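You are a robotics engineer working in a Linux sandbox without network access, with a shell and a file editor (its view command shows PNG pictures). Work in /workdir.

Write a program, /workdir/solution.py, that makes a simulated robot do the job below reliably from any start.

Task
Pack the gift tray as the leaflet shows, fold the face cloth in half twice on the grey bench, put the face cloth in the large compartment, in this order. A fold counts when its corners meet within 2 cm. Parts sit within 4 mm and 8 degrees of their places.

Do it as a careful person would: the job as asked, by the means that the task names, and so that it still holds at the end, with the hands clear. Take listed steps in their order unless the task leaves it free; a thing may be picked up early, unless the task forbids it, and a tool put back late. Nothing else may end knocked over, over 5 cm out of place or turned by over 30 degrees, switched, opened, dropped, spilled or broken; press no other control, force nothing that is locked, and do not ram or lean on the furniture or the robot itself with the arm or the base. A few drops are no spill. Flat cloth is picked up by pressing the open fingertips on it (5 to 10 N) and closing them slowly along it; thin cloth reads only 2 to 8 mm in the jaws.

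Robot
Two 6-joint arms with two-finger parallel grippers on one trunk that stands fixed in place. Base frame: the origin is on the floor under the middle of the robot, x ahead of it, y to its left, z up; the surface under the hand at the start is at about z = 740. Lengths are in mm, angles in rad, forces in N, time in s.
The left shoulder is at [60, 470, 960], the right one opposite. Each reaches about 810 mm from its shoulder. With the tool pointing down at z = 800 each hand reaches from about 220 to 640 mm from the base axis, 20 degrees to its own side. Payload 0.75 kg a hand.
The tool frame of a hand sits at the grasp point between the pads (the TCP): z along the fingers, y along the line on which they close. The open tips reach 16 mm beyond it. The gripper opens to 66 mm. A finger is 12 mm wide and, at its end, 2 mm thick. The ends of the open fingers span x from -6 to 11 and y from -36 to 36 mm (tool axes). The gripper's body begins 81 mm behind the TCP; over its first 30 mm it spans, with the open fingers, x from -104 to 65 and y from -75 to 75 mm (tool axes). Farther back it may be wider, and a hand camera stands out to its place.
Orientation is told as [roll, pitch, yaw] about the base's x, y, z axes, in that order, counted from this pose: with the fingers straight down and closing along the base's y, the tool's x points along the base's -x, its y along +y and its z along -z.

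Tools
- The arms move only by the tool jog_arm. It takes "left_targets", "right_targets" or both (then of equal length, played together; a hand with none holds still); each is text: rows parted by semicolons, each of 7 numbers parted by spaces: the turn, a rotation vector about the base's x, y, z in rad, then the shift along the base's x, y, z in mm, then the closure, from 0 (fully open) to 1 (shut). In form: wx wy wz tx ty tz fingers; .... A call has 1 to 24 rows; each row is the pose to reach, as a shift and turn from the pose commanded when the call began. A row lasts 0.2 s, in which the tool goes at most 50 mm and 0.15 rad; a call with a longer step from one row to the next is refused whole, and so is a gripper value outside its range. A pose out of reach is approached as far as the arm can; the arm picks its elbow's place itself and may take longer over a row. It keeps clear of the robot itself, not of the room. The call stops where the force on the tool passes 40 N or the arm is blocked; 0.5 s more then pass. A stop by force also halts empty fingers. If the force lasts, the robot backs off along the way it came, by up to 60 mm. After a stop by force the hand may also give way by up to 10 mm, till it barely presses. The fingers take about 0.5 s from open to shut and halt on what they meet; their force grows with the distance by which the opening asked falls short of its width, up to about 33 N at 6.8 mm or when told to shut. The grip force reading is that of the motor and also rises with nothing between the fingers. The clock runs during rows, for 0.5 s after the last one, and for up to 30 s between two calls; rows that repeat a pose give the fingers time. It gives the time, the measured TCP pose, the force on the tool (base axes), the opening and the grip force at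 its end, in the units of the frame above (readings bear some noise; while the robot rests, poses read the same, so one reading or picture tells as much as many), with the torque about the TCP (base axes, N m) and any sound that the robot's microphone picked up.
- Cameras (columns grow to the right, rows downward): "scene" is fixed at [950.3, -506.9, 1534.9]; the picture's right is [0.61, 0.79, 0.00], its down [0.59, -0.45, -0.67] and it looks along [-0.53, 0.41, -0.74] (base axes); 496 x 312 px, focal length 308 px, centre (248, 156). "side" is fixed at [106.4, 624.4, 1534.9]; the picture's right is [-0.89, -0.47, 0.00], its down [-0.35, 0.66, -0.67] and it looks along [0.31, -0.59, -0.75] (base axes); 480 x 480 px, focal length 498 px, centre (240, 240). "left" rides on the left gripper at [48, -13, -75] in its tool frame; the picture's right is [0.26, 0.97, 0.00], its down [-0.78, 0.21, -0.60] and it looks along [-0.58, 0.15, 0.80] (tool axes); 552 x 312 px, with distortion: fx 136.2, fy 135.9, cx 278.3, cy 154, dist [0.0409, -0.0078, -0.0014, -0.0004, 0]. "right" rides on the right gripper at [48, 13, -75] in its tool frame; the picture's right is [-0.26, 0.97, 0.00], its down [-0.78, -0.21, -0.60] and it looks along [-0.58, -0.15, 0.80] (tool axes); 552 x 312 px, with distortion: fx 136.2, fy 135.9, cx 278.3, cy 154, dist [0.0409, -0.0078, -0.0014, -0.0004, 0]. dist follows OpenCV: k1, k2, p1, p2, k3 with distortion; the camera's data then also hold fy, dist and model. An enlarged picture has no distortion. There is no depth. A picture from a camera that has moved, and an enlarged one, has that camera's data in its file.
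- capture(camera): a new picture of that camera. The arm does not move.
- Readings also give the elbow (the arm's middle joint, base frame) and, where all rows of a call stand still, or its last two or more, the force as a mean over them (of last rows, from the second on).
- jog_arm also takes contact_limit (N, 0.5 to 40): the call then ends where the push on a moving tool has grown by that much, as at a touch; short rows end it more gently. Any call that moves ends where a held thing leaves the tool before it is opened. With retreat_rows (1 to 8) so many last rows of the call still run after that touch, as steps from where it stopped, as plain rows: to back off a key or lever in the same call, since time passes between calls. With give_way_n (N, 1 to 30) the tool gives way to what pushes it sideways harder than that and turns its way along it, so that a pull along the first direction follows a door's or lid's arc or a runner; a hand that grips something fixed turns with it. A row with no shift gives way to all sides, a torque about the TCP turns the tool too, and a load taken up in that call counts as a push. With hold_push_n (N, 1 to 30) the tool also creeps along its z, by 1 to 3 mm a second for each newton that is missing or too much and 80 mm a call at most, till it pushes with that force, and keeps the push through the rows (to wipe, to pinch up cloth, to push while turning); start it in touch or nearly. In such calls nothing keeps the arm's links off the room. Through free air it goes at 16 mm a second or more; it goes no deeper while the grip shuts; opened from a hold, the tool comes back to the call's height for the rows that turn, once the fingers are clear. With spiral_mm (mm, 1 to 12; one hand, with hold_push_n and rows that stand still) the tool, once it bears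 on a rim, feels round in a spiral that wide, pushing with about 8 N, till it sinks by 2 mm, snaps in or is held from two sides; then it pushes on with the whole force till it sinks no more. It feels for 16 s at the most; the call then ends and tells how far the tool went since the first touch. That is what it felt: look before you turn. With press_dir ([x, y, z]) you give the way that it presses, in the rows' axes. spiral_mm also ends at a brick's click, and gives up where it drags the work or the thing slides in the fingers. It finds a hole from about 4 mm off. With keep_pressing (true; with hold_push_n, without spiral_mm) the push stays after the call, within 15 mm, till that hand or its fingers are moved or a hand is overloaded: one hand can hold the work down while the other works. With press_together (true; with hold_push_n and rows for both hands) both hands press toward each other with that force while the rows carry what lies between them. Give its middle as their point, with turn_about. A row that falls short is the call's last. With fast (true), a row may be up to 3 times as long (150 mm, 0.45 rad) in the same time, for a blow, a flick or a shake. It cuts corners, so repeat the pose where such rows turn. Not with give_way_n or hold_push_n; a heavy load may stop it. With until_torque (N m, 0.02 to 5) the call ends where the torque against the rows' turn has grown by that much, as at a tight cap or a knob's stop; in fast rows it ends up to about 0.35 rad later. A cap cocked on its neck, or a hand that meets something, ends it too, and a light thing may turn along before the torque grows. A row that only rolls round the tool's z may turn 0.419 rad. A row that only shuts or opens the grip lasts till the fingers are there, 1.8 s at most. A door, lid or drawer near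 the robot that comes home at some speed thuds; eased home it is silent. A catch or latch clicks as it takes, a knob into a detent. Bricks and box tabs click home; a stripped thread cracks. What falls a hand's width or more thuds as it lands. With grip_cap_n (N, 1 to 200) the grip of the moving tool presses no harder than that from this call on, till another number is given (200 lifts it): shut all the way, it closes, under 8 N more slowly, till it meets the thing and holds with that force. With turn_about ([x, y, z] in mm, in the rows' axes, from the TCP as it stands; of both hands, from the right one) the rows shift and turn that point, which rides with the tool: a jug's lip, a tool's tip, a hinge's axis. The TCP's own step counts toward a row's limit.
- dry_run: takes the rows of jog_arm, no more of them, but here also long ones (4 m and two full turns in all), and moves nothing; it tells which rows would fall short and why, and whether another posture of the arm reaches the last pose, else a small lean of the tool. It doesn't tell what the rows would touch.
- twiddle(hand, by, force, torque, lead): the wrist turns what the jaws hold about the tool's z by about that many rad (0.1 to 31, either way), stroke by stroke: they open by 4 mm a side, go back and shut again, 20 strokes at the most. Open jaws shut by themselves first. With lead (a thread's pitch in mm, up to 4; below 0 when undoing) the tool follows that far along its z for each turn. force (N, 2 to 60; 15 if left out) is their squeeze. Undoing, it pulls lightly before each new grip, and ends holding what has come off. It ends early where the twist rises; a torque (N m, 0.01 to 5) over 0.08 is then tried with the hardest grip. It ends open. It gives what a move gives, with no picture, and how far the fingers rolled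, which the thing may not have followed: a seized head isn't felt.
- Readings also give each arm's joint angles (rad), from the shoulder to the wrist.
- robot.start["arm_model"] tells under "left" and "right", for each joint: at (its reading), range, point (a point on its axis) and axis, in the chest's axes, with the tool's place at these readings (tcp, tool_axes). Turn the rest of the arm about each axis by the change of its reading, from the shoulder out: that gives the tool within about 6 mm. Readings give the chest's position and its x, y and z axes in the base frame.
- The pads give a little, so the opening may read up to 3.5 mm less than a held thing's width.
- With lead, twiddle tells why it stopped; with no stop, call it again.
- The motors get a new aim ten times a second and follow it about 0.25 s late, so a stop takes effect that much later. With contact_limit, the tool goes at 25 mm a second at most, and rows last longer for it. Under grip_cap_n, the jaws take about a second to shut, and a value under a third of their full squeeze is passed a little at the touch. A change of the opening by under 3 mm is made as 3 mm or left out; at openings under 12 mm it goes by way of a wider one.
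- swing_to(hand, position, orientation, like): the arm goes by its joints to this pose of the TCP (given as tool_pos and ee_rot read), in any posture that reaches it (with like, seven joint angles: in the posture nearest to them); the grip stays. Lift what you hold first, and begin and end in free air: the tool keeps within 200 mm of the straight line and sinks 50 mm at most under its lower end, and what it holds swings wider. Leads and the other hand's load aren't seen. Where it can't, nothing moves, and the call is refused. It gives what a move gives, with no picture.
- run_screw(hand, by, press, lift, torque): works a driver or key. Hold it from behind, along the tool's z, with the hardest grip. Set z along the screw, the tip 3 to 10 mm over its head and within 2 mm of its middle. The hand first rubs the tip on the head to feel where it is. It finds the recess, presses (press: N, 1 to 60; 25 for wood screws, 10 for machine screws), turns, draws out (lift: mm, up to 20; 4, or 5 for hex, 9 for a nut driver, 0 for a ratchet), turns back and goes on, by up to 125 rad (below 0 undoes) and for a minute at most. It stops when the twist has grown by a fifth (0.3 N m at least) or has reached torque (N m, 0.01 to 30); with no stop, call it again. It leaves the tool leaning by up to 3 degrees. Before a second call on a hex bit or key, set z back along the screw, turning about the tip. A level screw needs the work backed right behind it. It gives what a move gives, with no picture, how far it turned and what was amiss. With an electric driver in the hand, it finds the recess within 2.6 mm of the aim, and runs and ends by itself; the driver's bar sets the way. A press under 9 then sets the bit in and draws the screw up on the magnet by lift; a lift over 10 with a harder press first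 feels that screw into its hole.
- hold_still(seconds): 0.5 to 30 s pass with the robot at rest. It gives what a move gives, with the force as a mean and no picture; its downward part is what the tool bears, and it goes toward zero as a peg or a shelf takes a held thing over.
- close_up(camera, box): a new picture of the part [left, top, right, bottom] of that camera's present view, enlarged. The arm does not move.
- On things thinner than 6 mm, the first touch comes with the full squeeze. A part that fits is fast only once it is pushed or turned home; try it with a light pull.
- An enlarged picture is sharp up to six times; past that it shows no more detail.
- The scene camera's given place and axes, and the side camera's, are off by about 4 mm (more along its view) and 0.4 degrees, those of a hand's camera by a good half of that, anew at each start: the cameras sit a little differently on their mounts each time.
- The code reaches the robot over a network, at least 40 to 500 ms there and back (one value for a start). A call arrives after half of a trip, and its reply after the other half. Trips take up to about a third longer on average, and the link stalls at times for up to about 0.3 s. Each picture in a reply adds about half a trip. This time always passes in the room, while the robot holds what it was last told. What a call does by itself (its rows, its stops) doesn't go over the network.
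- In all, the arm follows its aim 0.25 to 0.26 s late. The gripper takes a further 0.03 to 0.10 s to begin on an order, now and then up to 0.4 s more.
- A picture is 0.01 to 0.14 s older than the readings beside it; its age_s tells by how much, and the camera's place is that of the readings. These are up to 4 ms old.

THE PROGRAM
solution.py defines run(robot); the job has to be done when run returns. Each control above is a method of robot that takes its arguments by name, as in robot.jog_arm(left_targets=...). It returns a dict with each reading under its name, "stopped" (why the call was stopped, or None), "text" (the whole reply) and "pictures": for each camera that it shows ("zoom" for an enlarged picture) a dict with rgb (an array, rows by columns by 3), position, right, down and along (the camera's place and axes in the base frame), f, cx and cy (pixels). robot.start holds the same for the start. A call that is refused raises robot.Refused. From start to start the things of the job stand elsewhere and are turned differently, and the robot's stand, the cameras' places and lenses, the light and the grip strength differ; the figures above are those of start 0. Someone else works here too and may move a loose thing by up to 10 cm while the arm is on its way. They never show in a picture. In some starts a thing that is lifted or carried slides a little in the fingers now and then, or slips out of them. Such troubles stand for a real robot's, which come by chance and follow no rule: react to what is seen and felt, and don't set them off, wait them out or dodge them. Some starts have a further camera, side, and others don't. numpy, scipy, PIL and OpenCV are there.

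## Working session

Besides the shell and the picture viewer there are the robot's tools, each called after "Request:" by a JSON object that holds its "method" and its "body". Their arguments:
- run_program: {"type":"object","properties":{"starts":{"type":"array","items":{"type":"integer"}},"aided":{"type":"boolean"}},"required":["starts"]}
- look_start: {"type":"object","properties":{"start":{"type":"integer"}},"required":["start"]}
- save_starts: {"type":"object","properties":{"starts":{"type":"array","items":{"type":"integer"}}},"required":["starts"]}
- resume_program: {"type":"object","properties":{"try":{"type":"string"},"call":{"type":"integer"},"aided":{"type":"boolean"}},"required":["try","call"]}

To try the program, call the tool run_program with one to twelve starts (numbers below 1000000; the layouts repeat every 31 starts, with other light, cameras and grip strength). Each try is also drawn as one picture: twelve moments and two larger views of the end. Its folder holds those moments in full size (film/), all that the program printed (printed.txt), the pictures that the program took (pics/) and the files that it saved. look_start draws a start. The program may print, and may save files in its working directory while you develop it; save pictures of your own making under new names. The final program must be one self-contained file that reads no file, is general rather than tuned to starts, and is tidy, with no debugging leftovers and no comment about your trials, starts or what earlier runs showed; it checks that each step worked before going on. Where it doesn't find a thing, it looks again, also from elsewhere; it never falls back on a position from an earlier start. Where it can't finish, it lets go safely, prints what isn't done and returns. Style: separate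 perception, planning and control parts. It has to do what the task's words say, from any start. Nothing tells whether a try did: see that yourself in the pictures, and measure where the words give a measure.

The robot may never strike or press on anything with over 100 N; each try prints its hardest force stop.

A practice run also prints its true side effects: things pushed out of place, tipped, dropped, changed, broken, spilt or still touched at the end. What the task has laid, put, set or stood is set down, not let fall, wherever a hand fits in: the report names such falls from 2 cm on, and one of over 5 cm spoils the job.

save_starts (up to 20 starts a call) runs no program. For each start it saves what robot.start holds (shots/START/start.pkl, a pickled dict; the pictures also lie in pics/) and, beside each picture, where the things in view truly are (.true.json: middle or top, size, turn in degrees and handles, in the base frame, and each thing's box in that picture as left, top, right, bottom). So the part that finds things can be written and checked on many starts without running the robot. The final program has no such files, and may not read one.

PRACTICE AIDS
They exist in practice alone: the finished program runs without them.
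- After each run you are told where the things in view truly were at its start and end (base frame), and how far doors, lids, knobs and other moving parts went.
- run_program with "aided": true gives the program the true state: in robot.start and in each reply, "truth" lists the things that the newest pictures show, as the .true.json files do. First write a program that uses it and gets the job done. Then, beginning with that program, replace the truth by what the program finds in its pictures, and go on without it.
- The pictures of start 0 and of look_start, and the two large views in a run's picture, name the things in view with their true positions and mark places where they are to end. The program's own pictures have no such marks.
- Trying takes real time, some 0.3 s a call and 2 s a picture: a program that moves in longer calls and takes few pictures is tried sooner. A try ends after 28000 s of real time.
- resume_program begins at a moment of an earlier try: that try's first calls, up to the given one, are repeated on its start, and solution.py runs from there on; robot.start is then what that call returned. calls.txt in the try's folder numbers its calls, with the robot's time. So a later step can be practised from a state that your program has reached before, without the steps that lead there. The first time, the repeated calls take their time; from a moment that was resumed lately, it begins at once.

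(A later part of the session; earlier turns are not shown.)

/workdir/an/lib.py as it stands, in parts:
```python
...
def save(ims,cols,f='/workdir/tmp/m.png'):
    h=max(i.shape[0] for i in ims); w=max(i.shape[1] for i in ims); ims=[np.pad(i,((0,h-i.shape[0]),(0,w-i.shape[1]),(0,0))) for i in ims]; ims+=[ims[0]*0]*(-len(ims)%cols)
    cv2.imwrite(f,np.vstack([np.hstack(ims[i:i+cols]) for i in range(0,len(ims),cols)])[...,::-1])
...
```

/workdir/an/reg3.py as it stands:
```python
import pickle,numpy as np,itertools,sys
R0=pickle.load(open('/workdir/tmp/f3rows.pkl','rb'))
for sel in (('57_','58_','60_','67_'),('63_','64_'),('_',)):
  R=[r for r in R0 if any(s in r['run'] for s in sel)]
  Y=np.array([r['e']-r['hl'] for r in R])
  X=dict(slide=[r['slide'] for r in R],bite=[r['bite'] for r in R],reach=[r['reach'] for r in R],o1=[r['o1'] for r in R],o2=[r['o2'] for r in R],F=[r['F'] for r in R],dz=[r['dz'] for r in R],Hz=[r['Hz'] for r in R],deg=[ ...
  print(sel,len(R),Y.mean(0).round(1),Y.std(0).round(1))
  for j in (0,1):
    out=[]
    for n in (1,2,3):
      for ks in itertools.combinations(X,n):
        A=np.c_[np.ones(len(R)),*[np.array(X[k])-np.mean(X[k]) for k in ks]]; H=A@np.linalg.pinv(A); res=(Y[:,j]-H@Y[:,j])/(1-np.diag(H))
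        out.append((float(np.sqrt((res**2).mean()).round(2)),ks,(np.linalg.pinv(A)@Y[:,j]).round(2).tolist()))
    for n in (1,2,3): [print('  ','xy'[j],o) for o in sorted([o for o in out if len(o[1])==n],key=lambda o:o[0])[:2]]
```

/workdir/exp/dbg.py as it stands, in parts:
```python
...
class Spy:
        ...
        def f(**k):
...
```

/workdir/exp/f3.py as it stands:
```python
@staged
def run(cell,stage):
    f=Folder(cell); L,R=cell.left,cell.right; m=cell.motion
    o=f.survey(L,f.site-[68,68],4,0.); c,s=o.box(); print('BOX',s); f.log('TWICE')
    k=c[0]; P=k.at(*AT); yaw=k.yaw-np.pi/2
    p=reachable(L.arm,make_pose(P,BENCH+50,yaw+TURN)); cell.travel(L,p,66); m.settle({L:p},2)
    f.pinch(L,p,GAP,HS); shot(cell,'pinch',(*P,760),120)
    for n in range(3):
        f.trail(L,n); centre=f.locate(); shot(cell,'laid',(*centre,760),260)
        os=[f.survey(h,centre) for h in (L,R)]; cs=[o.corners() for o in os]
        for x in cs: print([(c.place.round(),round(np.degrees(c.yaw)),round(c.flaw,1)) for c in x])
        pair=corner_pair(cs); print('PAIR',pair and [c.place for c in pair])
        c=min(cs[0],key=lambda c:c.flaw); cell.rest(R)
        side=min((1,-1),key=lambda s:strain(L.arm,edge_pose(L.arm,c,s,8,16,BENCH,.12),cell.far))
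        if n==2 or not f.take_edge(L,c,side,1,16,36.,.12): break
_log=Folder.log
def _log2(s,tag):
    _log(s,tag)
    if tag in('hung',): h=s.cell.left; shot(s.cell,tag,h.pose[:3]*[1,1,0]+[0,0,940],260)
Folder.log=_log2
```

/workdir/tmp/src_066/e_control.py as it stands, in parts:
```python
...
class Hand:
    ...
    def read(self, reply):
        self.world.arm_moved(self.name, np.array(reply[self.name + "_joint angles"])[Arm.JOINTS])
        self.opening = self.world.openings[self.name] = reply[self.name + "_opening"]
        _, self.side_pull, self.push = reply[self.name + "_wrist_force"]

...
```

```bash
cd /workdir && python3 an/f3.py '057*' '058*' '060*' '063*' '064*' '067*' > tmp/f3.txt; cut -c1-260 tmp/f3.txt; python3 an/reg3.py
```

```text
run 063_start237 e  -9, -3 tab  68,  8 hl  -6,-21 ha -77,-11 Rr   7, 14 hb -65, 19 dz  5.8 F 17 o1 11 o2 11 slide -12 pb -13, -9 bH  65, -3 cH  71, 16 top 54 reach 590 Hz 24 deg 95 bite 15
run 064_start312 e   6,-19 tab  70, 15 hl  -3,-35 ha -64,-34 Rr   5, 17 hb -73, 13 dz  4.0 F 16 o1  7.2 o2  4.5 slide -10.0 pb -12,-13 bH  60,  8 cH  75, 18 top 42 reach 581 Hz 25 deg 90 bite 18
run 067_start628 e  -8, -8 tab  61, 18 hl  -1,-33 ha -69,-27 Rr   9, 14 hb -66, 17 dz  6.9 F 18 o1  7.3 o2  6.5 slide -6.0 pb -12,-10 bH  53,  9 cH  66, 21 top 48 reach 613 Hz 23 deg 89 bite 18
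run /057_start39 e   4,  5 tab  69, 22 hl   5,-23 ha -65,-17 Rr   3, 11 hb -67, 18 dz  6.7 F 12 o1  8.2 o2  7.4 slide -9.0 pb  -6,-13 bH  48,-34 cH  70, 11 top 37 reach 606 Hz 26 deg 91 bite 16
run 060_start116 e  -2,  3 tab  64, 25 hl   1,-24 ha -66,-23 Rr   0, 10 hb -68, 13 dz  6.7 F 22 o1  7.7 o2  7.4 slide -14 pb  -5,-18 bH  47,  6 cH  66, 25 top 34 reach 585 Hz 22 deg 91 bite 16
run /058_start63 e   0,  1 tab  63, 26 hl   5,-26 ha -63,-24 Rr  -1, 23 hb -63, 14 dz  6.3 F 18 o1  7.4 o2  6.3 slide -6.9 pb  -9, -9 bH  35,-41 cH  63, 22 top 41 reach 619 Hz 28 deg 96 bite 15
run 064_start316 e -17, -3 tab  63, 26 hl  -2,-40 ha -80,-28 Rr   9,  7 hb -59, 33 dz  4.7 F 13 o1  7.2 o2  5.2 slide -11 pb -21, -2 bH  42, -6 cH  65, 14 top 51 reach 585 Hz 22 deg 92 bite 21
run /058_start57 e   2, -1 tab  71, 26 hl   1,-32 ha -68,-27 Rr   3, 16 hb -70, 23 dz  6.9 F 12 o1  8.0 o2  7.4 slide -8.1 pb  -7, -8 bH  55,-27 cH  69, 14 top 34 reach 595 Hz 24 deg 95 bite 21
run 067_start633 e  -9, -8 tab  47, 26 hl  -2,-31 ha -56,-34 Rr   4, 15 hb -58,  8 dz  6.4 F 23 o1  7.4 o2  4.1 slide -9.1 pb -14,-14 bH  40, 18 cH  50, 28 top 40 reach 592 Hz 24 deg 83 bite 17
run /057_start53 e   3, 10 tab  67, 27 hl   4,-23 ha -64,-17 Rr  -8, 11 hb -68, 17 dz  6.3 F 16 o1  7.6 o2  6.7 slide -11 pb  -5,-12 bH  52,-25 cH  61, 17 top 35 reach 594 Hz 23 deg 89 bite 15
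run /057_start43 e   5,  2 tab  73, 27 hl   3,-28 ha -68,-25 Rr   5, 14 hb -71, 13 dz  6.9 F 14 o1  7.8 o2  7.0 slide -8.4 pb  -7,-13 bH  51,-35 cH  74, 14 top 37 reach 633 Hz 28 deg 80 bite 17
run 064_start290 e  -3, -1 tab  61, 28 hl   4,-42 ha -65,-28 Rr  10, 19 hb -53, 22 dz  5.7 F 18 o1  7.7 o2  6.1 slide -14 pb -12,-11 bH  39,-38 cH  64, 15 top 41 reach 645 Hz 28 deg 96 bite 16
run /057_start45 e   6, -4 tab  67, 28 hl   4,-37 ha -61,-32 Rr   3, 11 hb -61, 19 dz  5.7 F 20 o1  7.3 o2  6.3 slide -11 pb  -8,-15 bH  42,-43 cH  66,  4 top 36 reach 666 Hz 28 deg 85 bite 18
run 064_start321 e   2, -6 tab  67, 28 hl   2,-42 ha -65,-34 Rr   7,  8 hb -61, 22 dz  6.3 F 14 o1  8.5 o2  7.1 slide -10 pb  -6,-11 bH  50,-35 cH  65, 12 top 39 reach 614 Hz 25 deg 91 bite 20
run 067_start620 e -14,-10 tab  52, 29 hl  -2,-32 ha -66,-38 Rr   8, 15 hb -61, 10 dz  6.0 F 12 o1  9.2 o2  8.8 slide -4.1 pb -12, -6 bH  26,-11 cH  61, 23 top 50 reach 622 Hz 28 deg 81 bite 19
run 063_start232 e  -4, 11 tab  71, 29 hl  -6,-24 ha -75,-19 Rr  14, 16 hb -67, 14 dz  5.2 F 22 o1  6.9 o2  6.3 slide -15 pb  -5, -8 bH  54,  9 cH  74, 30 top 33 reach 610 Hz 25 deg 91 bite 15
run 064_start294 e  -2, -1 tab  69, 29 hl  -1,-37 ha -72,-30 Rr   9, 11 hb -65, 19 dz  5.7 F 15 o1  7.7 o2  6.6 slide -12 pb -13,-10 bH  47,-32 cH  74, 22 top 37 reach 594 Hz 23 deg 89 bite 18
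run 064_start299 e  -1,  5 tab  70, 29 hl   0,-30 ha -70,-24 Rr   4,  7 hb -65, 15 dz  6.5 F 18 o1  6.3 o2  6.0 slide -13 pb  -8,-15 bH  52,-24 cH  68, 24 top 35 reach 580 Hz 23 deg 88 bite 16
run /057_start48 e  -1,  7 tab  64, 30 hl   2,-29 ha -65,-23 Rr  -1, 17 hb -62, 16 dz  5.0 F 18 o1  8.6 o2  6.3 slide -10 pb -10,-14 bH  44,-37 cH  63, 16 top 37 reach 634 Hz 27 deg 93 bite 16
run /058_start60 e   0,  4 tab  59, 30 hl   0,-27 ha -59,-26 Rr   2, 15 hb -61, 12 dz  7.6 F 14 o1  8.6 o2  7.0 slide -12 pb -11,-15 bH  38,-18 cH  61, 24 top 39 reach 595 Hz 22 deg 91 bite 17
run 063_start219 e   7,  4 tab  74, 31 hl  -4,-27 ha -67,-27 Rr  11, 22 hb -67, 18 dz  4.0 F 19 o1  8.6 o2  6.7 slide -12 pb  -7,-12 bH  52,-35 cH  79, 27 top 33 reach 593 Hz 24 deg 86 bite 19
run 67_start1039 e  -3, -1 tab  52, 31 hl  -1,-30 ha -55,-32 Rr  11, 15 hb -51, 15 dz  5.6 F 22 o1  8.7 o2  7.1 slide -12 pb -11,-12 bH  33,-28 cH  60, 23 top 38 reach 595 Hz 25 deg 86 bite 20
run 064_start285 e -15,  6 tab  62, 32 hl  -2,-37 ha -77,-25 Rr   9, -1 hb -54, 26 dz  4.6 F 11 o1  8.7 o2  7.0 slide -12 pb -11,-10 bH  46,-35 cH  66, 14 top 39 reach 598 Hz 25 deg 95 bite 18
run /058_start69 e   5,  1 tab  61, 32 hl   2,-28 ha -57,-31 Rr   2, 13 hb -64,  8 dz  5.4 F 16 o1  8.6 o2  7.0 slide -9.9 pb  -7,-16 bH  39,-33 cH  62, 14 top 36 reach 630 Hz 28 deg 94 bite 16
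run /058_start55 e   3,  8 tab  65, 32 hl   2,-27 ha -63,-24 Rr   3, 13 hb -67, 14 dz  5.9 F 12 o1  7.5 o2  7.0 slide -7.9 pb  -7,-12 bH  47,-28 cH  65, 22 top 36 reach 604 Hz 25 deg 91 bite 17
run 063_start250 e   9,  5 tab  75, 32 hl  -5,-27 ha -66,-27 Rr   8, 17 hb -72, 15 dz  5.1 F 14 o1  7.2 o2  6.5 slide -12 pb  -6, -9 bH  55,-29 cH  78, 29 top 32 reach 597 Hz 25 deg 86 bite 17
run 060_start100 e   2,  3 tab  66, 32 hl   1,-29 ha -65,-29 Rr  -7,  4 hb -71, 14 dz  7.4 F 14 o1  9.6 o2  8.3 slide -8.0 pb  -6,-10 bH  49,-31 cH  57,  1 top 42 reach 623 Hz 24 deg 90 bite 19
run 067_start622 e  -1, -2 tab  61, 33 hl   0,-31 ha -62,-34 Rr  10, 17 hb -61, 11 dz  6.5 F 15 o1  8.5 o2  7.5 slide -11 pb  -8,-13 bH  46,-26 cH  65, 25 top 38 reach 589 Hz 24 deg 84 bite 17
run /057_start46 e   1,  7 tab  70, 33 hl   1,-28 ha -69,-26 Rr   7, 13 hb -71, 11 dz  6.4 F 23 o1  8.1 o2  6.8 slide -11 pb -10,-17 bH  47,-26 cH  71, 23 top 34 reach 609 Hz 23 deg 89 bite 16
run /058_start62 e   5,  4 tab  66, 33 hl   4,-27 ha -60,-29 Rr   8, 20 hb -65, 15 dz  6.6 F 12 o1  7.3 o2  6.9 slide -8.0 pb  -8, -9 bH  46,-25 cH  70, 23 top 39 reach 607 Hz 24 deg 95 bite 18
run 063_start228 e -15, 16 tab  58, 33 hl  -2,-25 ha -74,-18 Rr   9, 13 hb -55, 18 dz  5.5 F 18 o1  6.8 o2  6.5 slide -17 pb -13,-14 bH  40,-36 cH  62, 21 top 34 reach 618 Hz 26 deg 94 bite 15
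run 063_start259 e -14, 18 tab  61, 33 hl  -3,-29 ha -74,-16 Rr  15, 15 hb -53, 23 dz  4.4 F 13 o1  8.7 o2  7.5 slide -14 pb -12,-10 bH  41,-37 cH  69, 10 top 34 reach 634 Hz 24 deg 98 bite 16
run /057_start68 e  -1,  2 tab  61, 34 hl  -1,-30 ha -61,-32 Rr   0, 14 hb -64, 12 dz  4.9 F 18 o1  7.0 o2  5.9 slide -9.2 pb -10,-13 bH  40,-31 cH  58, 21 top 36 reach 612 Hz 24 deg 80 bite 18
run 067_start625 e   5,  9 tab  66, 34 hl   0,-29 ha -62,-25 Rr   9, 15 hb -62, 17 dz  6.3 F 15 o1  7.5 o2  6.5 slide -5.0 pb  -8, -8 bH  48,-34 cH  69, 20 top 33 reach 609 Hz 27 deg 88 bite 18
run /058_start58 e   4,  5 tab  63, 35 hl   1,-28 ha -59,-29 Rr   2, 13 hb -63, 11 dz  6.7 F 20 o1  7.3 o2  6.3 slide -12 pb  -9,-15 bH  41,-28 cH  60, 22 top 36 reach 618 Hz 24 deg 88 bite 17
run 067_start631 e  -5,  2 tab  64, 35 hl  -5,-35 ha -69,-33 Rr   5, 12 hb -64, 16 dz  5.8 F 15 o1  8.2 o2  7.0 slide -11 pb -10,-13 bH  46,-27 cH  63, 19 top 37 reach 631 Hz 23 deg 92 bite 18
run 060_start102 e   5,  7 tab  68, 35 hl   4,-28 ha -63,-29 Rr  -1, 13 hb -69, 12 dz  5.7 F 16 o1  6.8 o2  6.1 slide -9.0 pb  -8,-11 bH  46,-28 cH  68, 21 top 37 reach 616 Hz 25 deg 94 bite 16
run 063_start263 e -11, 16 tab  63, 36 hl  -2,-26 ha -74,-20 Rr   5, 10 hb -62, 18 dz  7.2 F 16 o1  7.5 o2  6.2 slide -13 pb  -8,-10 bH  53,-26 cH  64, 29 top 32 reach 597 Hz 25 deg 90 bite 18
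run 060_start119 e  -1, 12 tab  70, 36 hl  -2,-26 ha -71,-24 Rr  -3,  8 hb -75, 15 dz  6.6 F 20 o1  8.7 o2  6.8 slide -10 pb -11,-13 bH  58,-18 cH  61, 15 top 39 reach 586 Hz 23 deg 87 bite 17
run 060_start493 e   3,  7 tab  65, 36 hl   2,-27 ha -62,-29 Rr   1,  8 hb -64, 12 dz  4.6 F 13 o1  7.8 o2  6.8 slide -7.0 pb  -7,-13 bH  45,-32 cH  61, 22 top 39 reach 611 Hz 29 deg 90 bite 17
run 060_start113 e  -2, 13 tab  67, 37 hl  -3,-23 ha -69,-24 Rr   4, 13 hb -70, 11 dz  5.4 F 20 o1  7.1 o2  6.1 slide -10 pb  -6,-13 bH  48,-23 cH  65, 29 top 35 reach 588 Hz 23 deg 86 bite 16
run 067_start632 e   2,  7 tab  66, 37 hl  -3,-32 ha -63,-30 Rr  12, 16 hb -63, 11 dz  5.9 F 20 o1  6.7 o2  5.9 slide -9.1 pb  -9, -9 bH  40,-20 cH  69, 24 top 34 reach 609 Hz 24 deg 84 bite 16
run 064_start281 e  11,  2 tab  69, 37 hl   3,-35 ha -58,-35 Rr   4, 18 hb -62, 16 dz  3.8 F 13 o1  6.6 o2  6.3 slide -9.0 pb -11, -9 bH  44,-31 cH  71, 25 top 35 reach 589 Hz 25 deg 87 bite 17
run 060_start110 e   7, 14 tab  67, 37 hl   6,-28 ha -59,-23 Rr   9, 13 hb -65, 18 dz  6.2 F 16 o1  6.7 o2  5.9 slide -12 pb  -6,-13 bH  52,-31 cH  67, 21 top 31 reach 628 Hz 27 deg 95 bite 15
run /060_start99 e  -3,  8 tab  59, 37 hl  -1,-25 ha -62,-29 Rr  -3,  7 hb -66,  9 dz  5.2 F 14 o1  8.4 o2  7.0 slide -12 pb -10,-16 bH  44,-29 cH  52,  9 top 40 reach 614 Hz 25 deg 89 bite 16
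run 060_start118 e   5,  1 tab  61, 38 hl   3,-36 ha -56,-37 Rr   3,  9 hb -61, 15 dz  6.2 F 19 o1  8.6 o2  6.3 slide -10 pb  -7,-17 bH  39,-38 cH  56,  6 top 38 reach 665 Hz 30 deg 90 bite 20
run /057_start41 e  -5, 13 tab  59, 38 hl  -1,-24 ha -64,-25 Rr  -3,  6 hb -64, 11 dz  5.5 F 20 o1 10 o2 10 slide -10 pb  -7,-13 bH  54, -1 cH  55, 11 top 37 reach 587 Hz 25 deg 88 bite 16
run /060_start97 e   0,  9 tab  63, 38 hl   2,-25 ha -63,-29 Rr -10,  4 hb -73,  7 dz  6.0 F 16 o1  7.6 o2  6.6 slide -13 pb  -8,-16 bH  52,-22 cH  56, 23 top 41 reach 603 Hz 25 deg 91 bite 16
run 063_start224 e -16, 12 tab  60, 38 hl  -8,-35 ha -76,-26 Rr   8, 13 hb -57, 19 dz  5.9 F 13 o1  8.4 o2  7.2 slide -16 pb -12,-13 bH  49,-29 cH  63, 20 top 48 reach 646 Hz 24 deg 91 bite 18
run 064_start286 e  -4,  9 tab  60, 39 hl   1,-36 ha -64,-30 Rr   2, 10 hb -53, 16 dz  5.1 F 14 o1  8.1 o2  6.6 slide -13 pb  -7,-11 bH  43,-29 cH  58, 13 top 41 reach 628 Hz 24 deg 90 bite 15
run 064_start282 e -10, -1 tab  58, 39 hl   3,-47 ha -69,-40 Rr   5,  5 hb -56, 20 dz  5.2 F 16 o1 10 o2  8.6 slide -11 pb -12, -9 bH  44,-28 cH  60, -6 top 41 reach 659 Hz 25 deg 93 bite 17
run /057_start31 e   4,  8 tab  62, 39 hl   5,-30 ha -58,-32 Rr   3, 11 hb -66, 10 dz  6.8 F 14 o1  8.3 o2  7.0 slide -10 pb  -8,-15 bH  46,-26 cH  63, 27 top 35 reach 619 Hz 24 deg 93 bite 16
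run /057_start52 e   4,  7 tab  59, 39 hl   3,-31 ha -55,-33 Rr  -8,  5 hb -68,  7 dz  6.3 F 18 o1  8.4 o2  7.2 slide -9.2 pb  -4,-11 bH  49,-30 cH  50, 18 top 41 reach 637 Hz 26 deg 76 bite 16
run /058_start56 e   6, -1 tab  65, 40 hl   0,-42 ha -59,-41 Rr   4, 13 hb -64, 14 dz  6.5 F 12 o1  8.4 o2  6.5 slide -9.9 pb -10,-14 bH  46,-33 cH  61, 16 top 37 reach 673 Hz 26 deg 94 bite 18
run 063_start223 e  -8, 23 tab  72, 40 hl  -7,-29 ha -80,-17 Rr   7,  6 hb -62, 27 dz  4.3 F 15 o1  7.0 o2  6.7 slide -10 pb  -8,-10 bH  49,-37 cH  66, 22 top 32 reach 611 Hz 24 deg 92 bite 17
run 063_start221 e   1,  7 tab  54, 41 hl  -5,-28 ha -53,-34 Rr  -2,  3 hb -63,  5 dz  6.2 F 16 o1  9.2 o2  7.7 slide -10 pb  -8,-13 bH  45,-17 cH  49, 26 top 42 reach 584 Hz 24 deg 83 bite 18
run 064_start283 e   4,  0 tab  55, 41 hl   2,-33 ha -51,-41 Rr   3,  4 hb -64,  5 dz  6.5 F 24 o1  8.9 o2  7.0 slide -12 pb -13,-14 bH  42, 22 cH  51, 36 top 42 reach 581 Hz 25 deg 89 bite 16
run 060_start111 e  -1, 13 tab  53, 41 hl   1,-26 ha -54,-28 Rr  -2,  8 hb -63, 10 dz  5.4 F 16 o1  8.2 o2  6.8 slide -9.1 pb  -8,-12 bH  45,-11 cH  51, 34 top 37 reach 593 Hz 24 deg 85 bite 17
run 067_start630 e   1,  8 tab  65, 41 hl  -2,-33 ha -63,-34 Rr   8, 14 hb -65, 10 dz  5.7 F 19 o1  7.0 o2  6.1 slide -11 pb  -5,-14 bH  50,-20 cH  66, 31 top 38 reach 607 Hz 26 deg 88 bite 15
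run 067_start626 e  -8,  6 tab  55, 42 hl  -3,-35 ha -62,-37 Rr   9, 13 hb -59, 11 dz  7.0 F 18 o1  7.1 o2  6.2 slide -10 pb  -9,-14 bH  51,-15 cH  58, 29 top 32 reach 619 Hz 24 deg 92 bite 17
run 067_start634 e  -2, 13 tab  64, 43 hl  -2,-34 ha -66,-30 Rr  11, 17 hb -59, 19 dz  5.5 F 12 o1  7.5 o2  6.9 slide -12 pb  -7,-13 bH  50,-30 cH  66, 18 top 39 reach 649 Hz 27 deg 84 bite 19
run /060_start93 e   3, 11 tab  66, 43 hl   4,-30 ha -63,-32 Rr   8, 12 hb -69, 12 dz  6.8 F 15 o1  8.2 o2  6.5 slide -9.9 pb  -9,-14 bH  48,-30 cH  66, 30 top 35 reach 624 Hz 24 deg 93 bite 17
run 063_start586 e   2, 18 tab  61, 49 hl  -1,-30 ha -59,-31 Rr   7, 10 hb -61, 10 dz  5.7 F 12 o1  6.8 o2  6.4 slide -10 pb  -6,-13 bH  44,-27 cH  60, 25 top 32 reach 637 Hz 27 deg 92 bite 16
run 064_start313 e -19,  5 tab  50, 51 hl   4,-56 ha -69,-46 Rr  11,  1 hb -53, 22 dz  5.8 F 12 o1 10 o2  9.0 slide -10 pb -13, -8 bH  42,-23 cH  59,-16 top 44 reach 673 Hz 24 deg 97 bite 19
run 063_start220 e -15, 23 tab  59, 53 hl  -1,-40 ha -74,-30 Rr   5,  9 hb -59, 23 dz  5.8 F 14 o1  8.2 o2  6.5 slide -11 pb  -9, -9 bH  44,-31 cH  61, -3 top 31 reach 679 Hz 29 deg 93 bite 19
run 067_start623 e  -7, 23 tab  60, 60 hl  -4,-33 ha -67,-37 Rr   9,  5 hb -62, 10 dz  4.8 F 12 o1  7.7 o2  6.8 slide -8.0 pb  -9,-12 bH  48,-23 cH  64, 20 top 35 reach 668 Hz 30 deg 93 bite 18
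('57_', '58_', '60_', '67_') 42 [-0.5 34.6] [3.4 6.2]
   x (3.03, ('top',), [-0.45, -0.53])
   x (3.28, ('pbx',), [-0.45, 0.66])
   x (2.97, ('top', 'hbx'), [-0.45, -0.52, -0.16])
   x (3.0, ('pbx', 'top'), [-0.45, 0.37, -0.45])
   x (2.98, ('reach', 'top', 'hbx'), [-0.45, 0.04, -0.52, -0.2])
   x (2.98, ('pbx', 'top', 'hbx'), [-0.45, 0.28, -0.46, -0.12])
   y (5.67, ('top',), [34.64, -0.84])
   y (6.03, ('reach',), [34.64, 0.12])
   y (5.21, ('reach', 'top'), [34.64, 0.12, -0.85])
   y (5.45, ('Ry', 'top'), [34.64, -0.47, -0.85])
   y (4.95, ('reach', 'Ry', 'top'), [34.64, 0.11, -0.43, -0.86])
   y (5.11, ('reach', 'dz', 'top'), [34.64, 0.11, -2.0, -0.83])
('63_', '64_') 24 [-3.4 40. ] [ 9.2 10.7]
   x (5.92, ('hbx',), [-3.4, -1.3])
   x (6.53, ('deg',), [-3.4, -1.98])
   x (5.16, ('deg', 'Ry'), [-3.4, -1.83, 0.61])
   x (5.17, ('deg', 'hbx'), [-3.4, -1.08, -0.85])
   x (4.45, ('deg', 'Ry', 'hbx'), [-3.4, -1.19, 0.45, -0.64])
   x (4.76, ('bite', 'deg', 'hbx'), [-3.4, -1.38, -1.17, -0.85])
   y (7.1, ('reach',), [40.01, 0.29])
   y (8.55, ('hbx',), [40.01, 1.27])
   y (6.26, ('reach', 'Ry'), [40.01, 0.27, -0.59])
   y (6.91, ('reach', 'hbx'), [40.01, 0.22, 0.57])
   y (5.3, ('reach', 'o1', 'Ry'), [40.01, 0.3, -2.94, -0.77])
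   y (5.41, ('reach', 'Ry', 'top'), [40.01, 0.26, -0.72, -0.55])
('_',) 66 [-1.5 36.6] [6.3 8.6]
   x (5.22, ('hbx',), [-1.52, -0.73])
   x (5.66, ('pbx',), [-1.52, 1.1])
   x (4.88, ('Ry', 'hbx'), [-1.52, 0.4, -0.7])
   x (4.93, ('pbx', 'hbx'), [-1.52, 0.68, -0.59])
   x (4.56, ('Ry', 'pbx', 'hbx'), [-1.52, 0.4, 0.67, -0.56])
   x (4.73, ('Ry', 'top', 'hbx'), [-1.52, 0.36, -0.31, -0.66])
   y (7.26, ('reach',), [36.59, 0.2])
   y (7.99, ('hbx',), [36.59, 0.7])
   y (6.61, ('reach', 'Ry'), [36.59, 0.19, -0.61])
   y (7.0, ('reach', 'top'), [36.59, 0.19, -0.53])
   y (6.01, ('reach', 'Ry', 'top'), [36.59, 0.18, -0.7, -0.63])
   y (6.09, ('reach', 'Ry', 'Rx'), [36.59, 0.17, -0.81, 0.51])
```

```bash
cd /workdir && cat tools/f2pics.sh; ls runs/067_start620 | head -100 | tr '\n' ' '; grep -n "STATE\|arc\|pinched\|^open\|^free\|first\|last\|flap" runs/067_start620/out.txt | cut -c1-220
```

```text
#!/bin/sh
cd /workdir; fs=""
for r in "$@"; do n=$(grep "^STATE1" runs/$r/out.txt | head -1 | awk '{print substr($2,2)}'); set -- $(for f in runs/$r/o*_right.jpg; do k=$(basename $f | cut -c2-4 | sed 's/^0*//'); [ $k -ge $n ] && echo $f; done); fs="$fs $1 $4 $5"; done
python3 - $fs <<'P'
import sys
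from PIL import Image
ims=[Image.open(f) for f in sys.argv[1:]]
ims=[i.crop((0,0,i.height,i.height)).resize((480,480)) for i in ims]
W=Image.new('RGB',(480*3,480*(len(ims)//3)))
for k,i in enumerate(ims): W.paste(i,(480*(k%3),480*(k//3)))
W.save('tmp/m.png')
P
calls.txt ck_hem.pkl ck_once.pkl ck_packed.pkl f001_001.jpg f002_002.jpg f009_003.jpg f011_004.jpg f021_005.jpg f023_006.jpg f025_007.jpg f031_008.jpg f033_009.jpg f038_010.jpg f041_011.jpg f043_012.jpg f045_013.jpg f051_014.jpg f053_015.jpg f053_016.jpg f055_017.jpg f055_018.jpg f057_019.jpg f057_020.jpg f060_021.jpg f060_022.jpg f062_023.jpg f062_024.jpg f064_025.jpg f064_026.jpg f069_027.jpg f071_028.jpg f076_029.jpg f078_030.jpg f084_031.jpg f087_032.jpg f092_033.jpg f095_034.jpg f097_035.jpg f099_036.jpg f105_037.jpg f107_038.jpg f107_039.jpg f107_040.jpg f107_041.jpg f107_042.jpg f107_043.jpg f107_044.jpg f107_045.jpg f107_046.jpg f107_047.jpg f107_048.jpg f107_049.jpg f107_050.jpg f107_051.jpg f107_052.jpg f109_053.jpg f109_054.jpg f111_055.jpg f111_056.jpg f113_057.jpg f113_058.jpg f118_059.jpg f120_060.jpg f125_061.jpg f129_062.jpg f131_063.jpg f133_064.jpg f135_065.jpg f137_066.jpg f143_067.jpg f145_068.jpg f150_069.jpg f153_070.jpg f155_071.jpg f157_072.jpg f163_073.jpg f165_074.jpg f165_075.jpg f167_076.jpg f167_077.jpg f169_078.jpg f169_079.jpg f171_080.jpg f171_081.jpg f173_082.jpg f173_083.jpg f177_084.jpg f179_085.jpg f181_086.jpg f183_087.jpg f189_088.jpg f191_089.jpg f191_090.jpg f193_091.jpg f193_092.jpg f195_093.jpg f195_094.jpg f199_095.jpg f201_096.jpg 266:STATE0   n323 t418 [[482, 15, 743], [397, -36, 743], [407, -193, 743], [554, -18, 744]] 0.35 797.0
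273:pinched  n339 t440 [[497, 17, 754], [413, -34, 743], [406, -181, 743], [564, -32, 744]] 0.3 795.0 | r [440.  -61.4 753.5] o14.7 Fz8
275:open     n341 t445 [[437, 169, 747], [366, 102, 743], [411, -54, 743], [546, 122, 744]] 0.38 790.0 | r [421.6  77.6 756.9] o59.8 Fz3
276:free     n342 t446 [[436, 170, 743], [364, 103, 743], [411, -55, 743], [546, 123, 744]] 0.38 794.0 | r [415.8  74.3 811.7] o59.8 Fz-3
284:pinched  n363 t473 [[436, 170, 743], [364, 103, 743], [421, -47, 749], [546, 123, 744]] 0.38 794.0 | r [416.5 -40.  741. ] o3.4 Fz10
290:pinched  n375 t499 [[437, 167, 743], [364, 103, 743], [428, -38, 772], [546, 120, 742]] 0.4 793.0 | l [535.4 122.1 742.2] o3.8 Fz10 | r [417.8 -37.9 764.3] o2.9 Fz-3
314:open     n397 t527 [[485, 71, 744], [444, -199, 743], [439, -174, 773], [477, 76, 755]] 0.51 773.0 | l [463.4  59.6 757.1] o29.8 Fz2 | r [ 436.  -163.7  756.7] o30.0 Fz2
315:free     n398 t529 [[485, 72, 744], [444, -199, 743], [454, -185, 754], [479, 78, 747]] 0.51 760.0 | l [462.8  62.3 818.2] o29.8 Fz-4 | r [ 436.3 -166.9  822.5] o30.0 Fz-5
318:STATE1   n403 t540 [[485, 72, 744], [444, -199, 743], [454, -185, 754], [479, 78, 747]] 0.51 760.0 | l [ 298.9  245.3 1035.2] o29.8 Fz0 | r [410.3 -55.6 988.9] o65.8 Fz-6
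319:  first [ 379.06 -198.98] 81.45276849827484
320:  first [ 379.05 -199.03] 81.45276849827484
322:pinched  n415 t553 [[484, 68, 744], [431, -203, 743], [453, -190, 760], [478, 73, 748]] 0.49 768.0 | l [ 298.   246.3 1035.9] o29.8 Fz1 | r [ 387.7 -177.9  744.5] o9.2 Fz4
323:  flap 32.800000000000004 17.22 9.2
324:arc      n416 t556 [[484, 68, 744], [432, -79, 842], [470, -55, 858], [478, 73, 748]] 0.3 876.0 | l [ 298.   246.9 1035.3] o29.8 Fz0 | r [403.8 -42.3 851.3] o9.0 Fz-0
325:  last [420.02  73.56]
326:  flap 32.6 17.2 9.0
327:arc      n418 t559 [487, 68, 744] rel [[-5, 5, 5], [-10, -12, 32], [-49, -40, 45]] 0.27 811.0 SPREAD 63 | l [ 297.4  246.5 1036. ] o29.8 Fz0 | r [413.5  42.5 768. ] o8.8 Fz2
328:open     n419 t561 [487, 68, 744] rel [[-6, 5, 5], [-12, 1, 20], [-26, -12, 22]] 0.27 790.0 SPREAD 29 | l [ 297.4  246.5 1036. ] o29.8 Fz1 | r [414.7  52.7 769.8] o29.8 Fz2
329:free     n420 t563 [487, 68, 744] rel [[-5, 5, 3], [-11, 2, 14], [-25, -12, 18]] 0.27 790.0 SPREAD 28 | l [ 297.4  246.5 1036. ] o29.8 Fz0 | r [414.6  52.5 839.9] o29.8 Fz0
332:STATE2   n425 t573 [487, 68, 744] rel [[-5, 5, 3], [-11, 2, 14], [-25, -12, 18]] 0.27 790.0 SPREAD 28 | l [ 297.   247.  1036.6] o29.8 Fz-0 | r [363.  -25.  976.6] o64.6 Fz-3
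340:opened   n436 t601 [595, -281, 748] rel [[-5, 3, 5], [-13, 0, 13], [-19, -20, 19]] 0.25 794.0 SPREAD 28 | l [ 296.9  247.1 1037.6] o29.8 Fz-0 | r [ 518.5 -390.4  769.9] o32.2 Fz2
341:free     n437 t603 [595, -281, 749] rel [[-6, 3, 4], [-13, 0, 12], [-19, -20, 18]] 0.27 782.0 SPREAD 28 | l [ 296.8  247.2 1038.2] o29.8 Fz0 | r [ 521.  -411.1  856.4] o32.2 Fz-4
344:STATE2   n441 t607 [595, -281, 749] rel [[-6, 3, 4], [-13, 0, 12], [-19, -20, 18]] 0.27 782.0 SPREAD 28 | l [ 296.8  247.2 1038.2] o29.8 Fz-0 | r [ 504.6 -354.9  988.9] o66.0 Fz-3
```

```bash
cd /workdir && python3 - <<'P'
import glob,re
from PIL import Image,ImageDraw
runs=['067_start620','067_start628','067_start633','067_start623','067_start634','067_start622']
rows=[]
for r in runs:
    o=open(f'runs/{r}/out.txt').read()
    n1=int(re.findall(r'^STATE1 +n(\d+)',o,re.M)[-1]); n2=int(re.findall(r'^STATE2 +n(\d+)',o,re.M)[0])
    zs=sorted(glob.glob(f'runs/{r}/z*_STATE2.png'))
    z1=sorted(glob.glob(f'runs/{r}/z*_STATE1.png'))
    os_=[f for f in sorted(glob.glob(f'runs/{r}/o*_right.jpg')) if n1<=int(f.split('/')[-1][1:4])<=n2]
    a=Image.open(z1[-1]).resize((330,330)); b=Image.open(zs[0]).resize((330,330))
    c=Image.open(os_[-1]); c=c.crop((50,50,250,250)).resize((330,330))
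    d=Image.open(os_[0]); d=d.crop((0,0,300,300)).resize((330,330))
    row=Image.new('RGB',(330*4,330))
    for k,i in enumerate((d,a,b,c)): row.paste(i,(330*k,0))
    ImageDraw.Draw(row).text((4,4),r,fill=(255,255,0))
    rows.append(row)
W=Image.new('RGB',(1320,330*len(rows)))
for k,i in enumerate(rows): W.paste(i,(0,330*k))
W.save('tmp/m.png')
P
```

```text
(no output)
```

View /workdir/tmp/m.png

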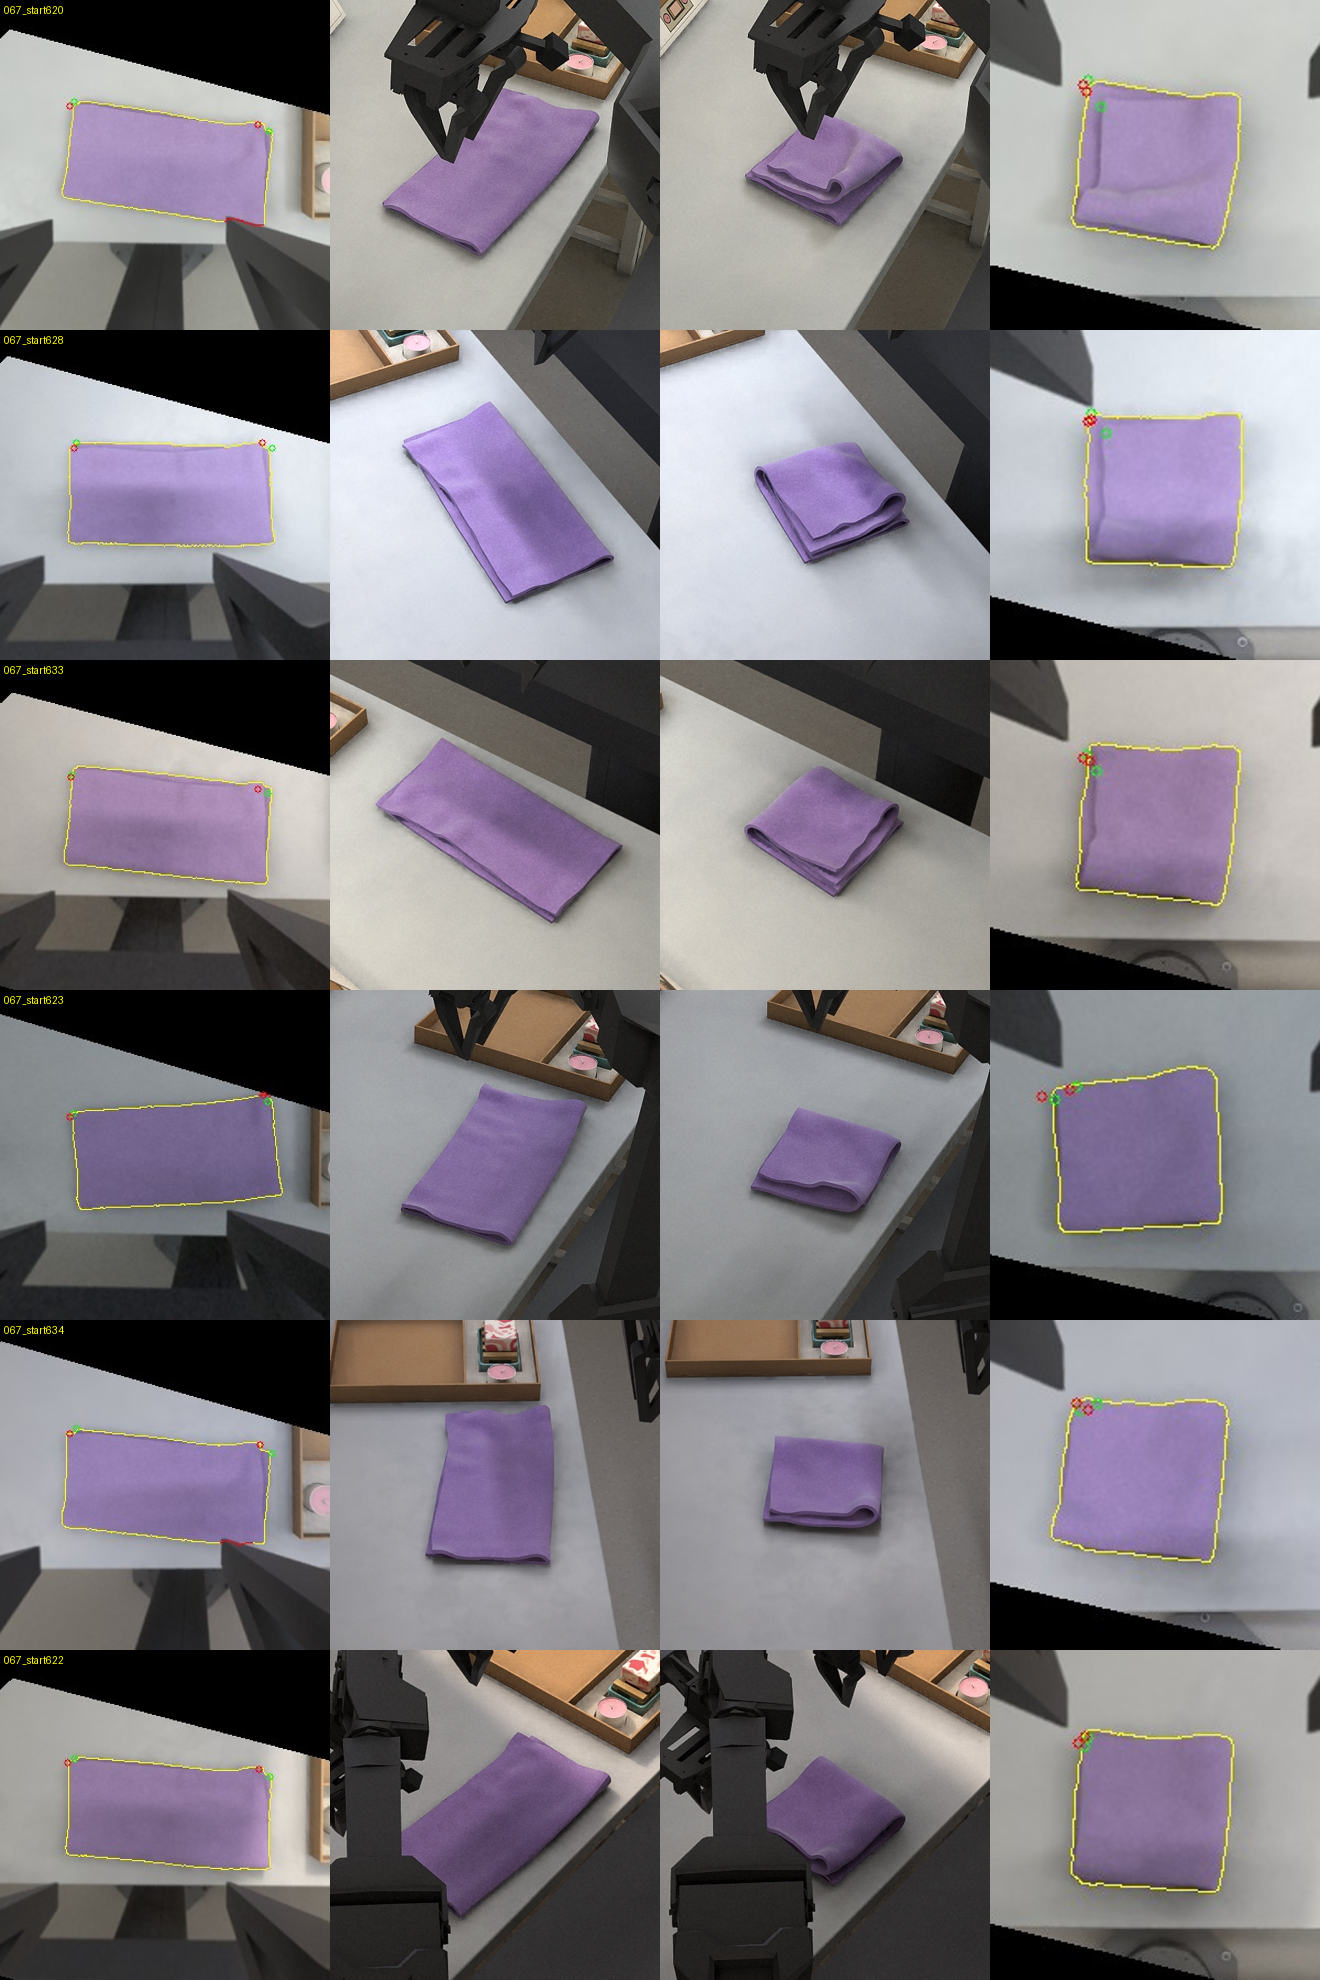

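```bash
cd /workdir && ls -d tmp/src_* tmp/final* ; ls runs/060_start93 | grep -v "^[fov][0-9]" | tr '\n' ' '; for d in tmp/src_*; do echo $d; grep -A38 "def fold_twice" $d/g_folding.py | grep "ACROSS\|landing\|over((\|pinch_at\|14 \* way\|path =" ; grep "BIAS =\|SLACK, \|ACROSS, " $d/g_folding.py; done
```

```text
tmp/final.py
tmp/final_065.py
tmp/src_051
tmp/src_052
tmp/src_053
tmp/src_056
tmp/src_058
tmp/src_059
tmp/src_066
tmp/src_A
tmp/src_v1
calls.txt ck_hem.pkl ck_once.pkl ck_packed.pkl film film.png fits.pkl log.pkl out.txt pics printed.txt solution.py z305_pair.png z325_pair.png z371_STATE1.png z391_STATE2.png z406_STATE2.png z407_end.png tmp/src_051
        touched = self.pinch_at(hand, pose(first + 12 * way, 0, 0.24), 46.0, 2)
            path = [pose(start + share * ((last - start) @ way - flap) * way, height, 0.24 - 0.44 * share)
        if over((0.05, 60), (0.25, 102), (0.5, 118), (0.6, 114)) is None:
        end = over((0.8, 92), (0.95, 55), (1, 26))
        self.motion.follow({hand: [hand.pose + np.r_[14 * way, 6, 0, 0, 0]]}, step=3, gaps={hand: 30.0})
tmp/src_052
        touched = self.pinch_at(hand, pose(first + 12 * way, 0, 0.24), 46.0, 2)
            path = [pose(start + share * ((last - start) @ way - flap) * way, height, 0.24 - 0.44 * share)
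        if over((0.05, 60), (0.25, 102), (0.5, 118), (0.6, 114)) is None:
        end = over((0.8, 92), (0.95, 55), (1, 26))
        self.motion.follow({hand: [hand.pose + np.r_[14 * way, 6, 0, 0, 0]]}, step=3, gaps={hand: 30.0})
tmp/src_053
        touched = self.pinch_at(hand, pose(first + 12 * way, 0, 0.24), 46.0, 2)
            path = [pose(start + share * ((last - start) @ way - flap) * way, height, 0.24 - 0.44 * share)
        if over((0.05, 60), (0.25, 102), (0.5, 118), (0.6, 114)) is None:
        end = over((0.8, 92), (0.95, 55), (1, 26))
        self.motion.follow({hand: [hand.pose + np.r_[14 * way, 6, 0, 0, 0]]}, step=3, gaps={hand: 30.0})
tmp/src_056
        first, last = fold_ends(outline, self.ACROSS)
        touched = self.pinch_at(hand, pose(first + 12 * way, 0, 0.24), 46.0, 2)
            path = [pose(start + share * ((last - start) @ way - flap) * way, height, 0.24 - 0.44 * share)
        if over((0.05, 60), (0.25, 102), (0.5, 118), (0.6, 114)) is None:
        end = over((0.8, 92), (0.95, 55), (1, 26))
        self.motion.follow({hand: [hand.pose + np.r_[14 * way, 6, 0, 0, 0]]}, step=3, gaps={hand: 30.0})
        self.centre = last - CLOTH / 4 * way + (self.ACROSS - CLOTH / 4) * heading(angle_of(way) + np.pi / 2)
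    ACROSS, FLAP = 108.0, 4.0
tmp/src_058
        first, last = fold_ends(outline, self.ACROSS)
        touched = self.pinch_at(hand, pose(first + self.BITE * way, 0, 0.21), 54.0, 2)
            path = [pose(start + share * ((last - start) @ way - flap) * way, height, 0.21 - 0.41 * share)
        if over((0.05, 60), (0.25, 102), (0.5, 118), (0.6, 114)) is None:
        end = over((0.8, 92), (0.95, 55), (1, 26))
        self.motion.follow({hand: [hand.pose + np.r_[14 * way, 6, 0, 0, 0]]}, step=3, gaps={hand: 30.0})
    ACROSS, BITE, FLAP = 70.0, 17.0, 10.0
    BIAS = np.array([[6.5, 9.5], [-4.5, 9.5]])
tmp/src_059
        first, last = fold_ends(outline, self.ACROSS)
        touched = self.pinch_at(hand, pose(first + self.BITE * way, 0, 0.21), 54.0, 2)
            path = [pose(start + share * ((last - start) @ way - flap) * way, height, 0.21 - 0.41 * share)
        if over((0.05, 60), (0.25, 102), (0.5, 118), (0.6, 114)) is None:
        end = over((0.8, 92), (0.95, 55), (1, 26))
        self.motion.follow({hand: [hand.pose + np.r_[14 * way, 6, 0, 0, 0]]}, step=3, gaps={hand: 30.0})
    ACROSS, BITE, FLAP = 70.0, 17.0, 10.0
    BIAS = np.array([[6.5, 8.3], [-2.5, 8.3]])
tmp/src_066
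        first, last = fold_ends(outline, self.ACROSS)
        touched = self.pinch_at(hand, pose(first + self.BITE * way, 0, 0.21), 54.0, 2)
            path = [pose(start + share * course, height, 0.21 - 0.41 * share) for share, height in stations]
        if over((0.05, 60), (0.25, 102), (0.5, 118), (0.6, 114)) is None:
        end = over((0.8, 92), (0.95, 55), (1, 26))
        self.motion.follow({hand: [hand.pose + np.r_[14 * way, 6, 0, 0, 0]]}, step=3, gaps={hand: 30.0})
    HEM, INSIDE, SLACK, PRESS = 16.0, 8.0, 11.0, 11.0
    ACROSS, BITE, FLAP = 70.0, 17.0, 14.5
    BIAS = np.array([[5.0, 8.3], [-3.5, 8.3]])
        if not self.spread(ends(), span - self.SLACK, (self.HEM, 17, 0.0), step=12):
tmp/src_A
tmp/src_v1
```

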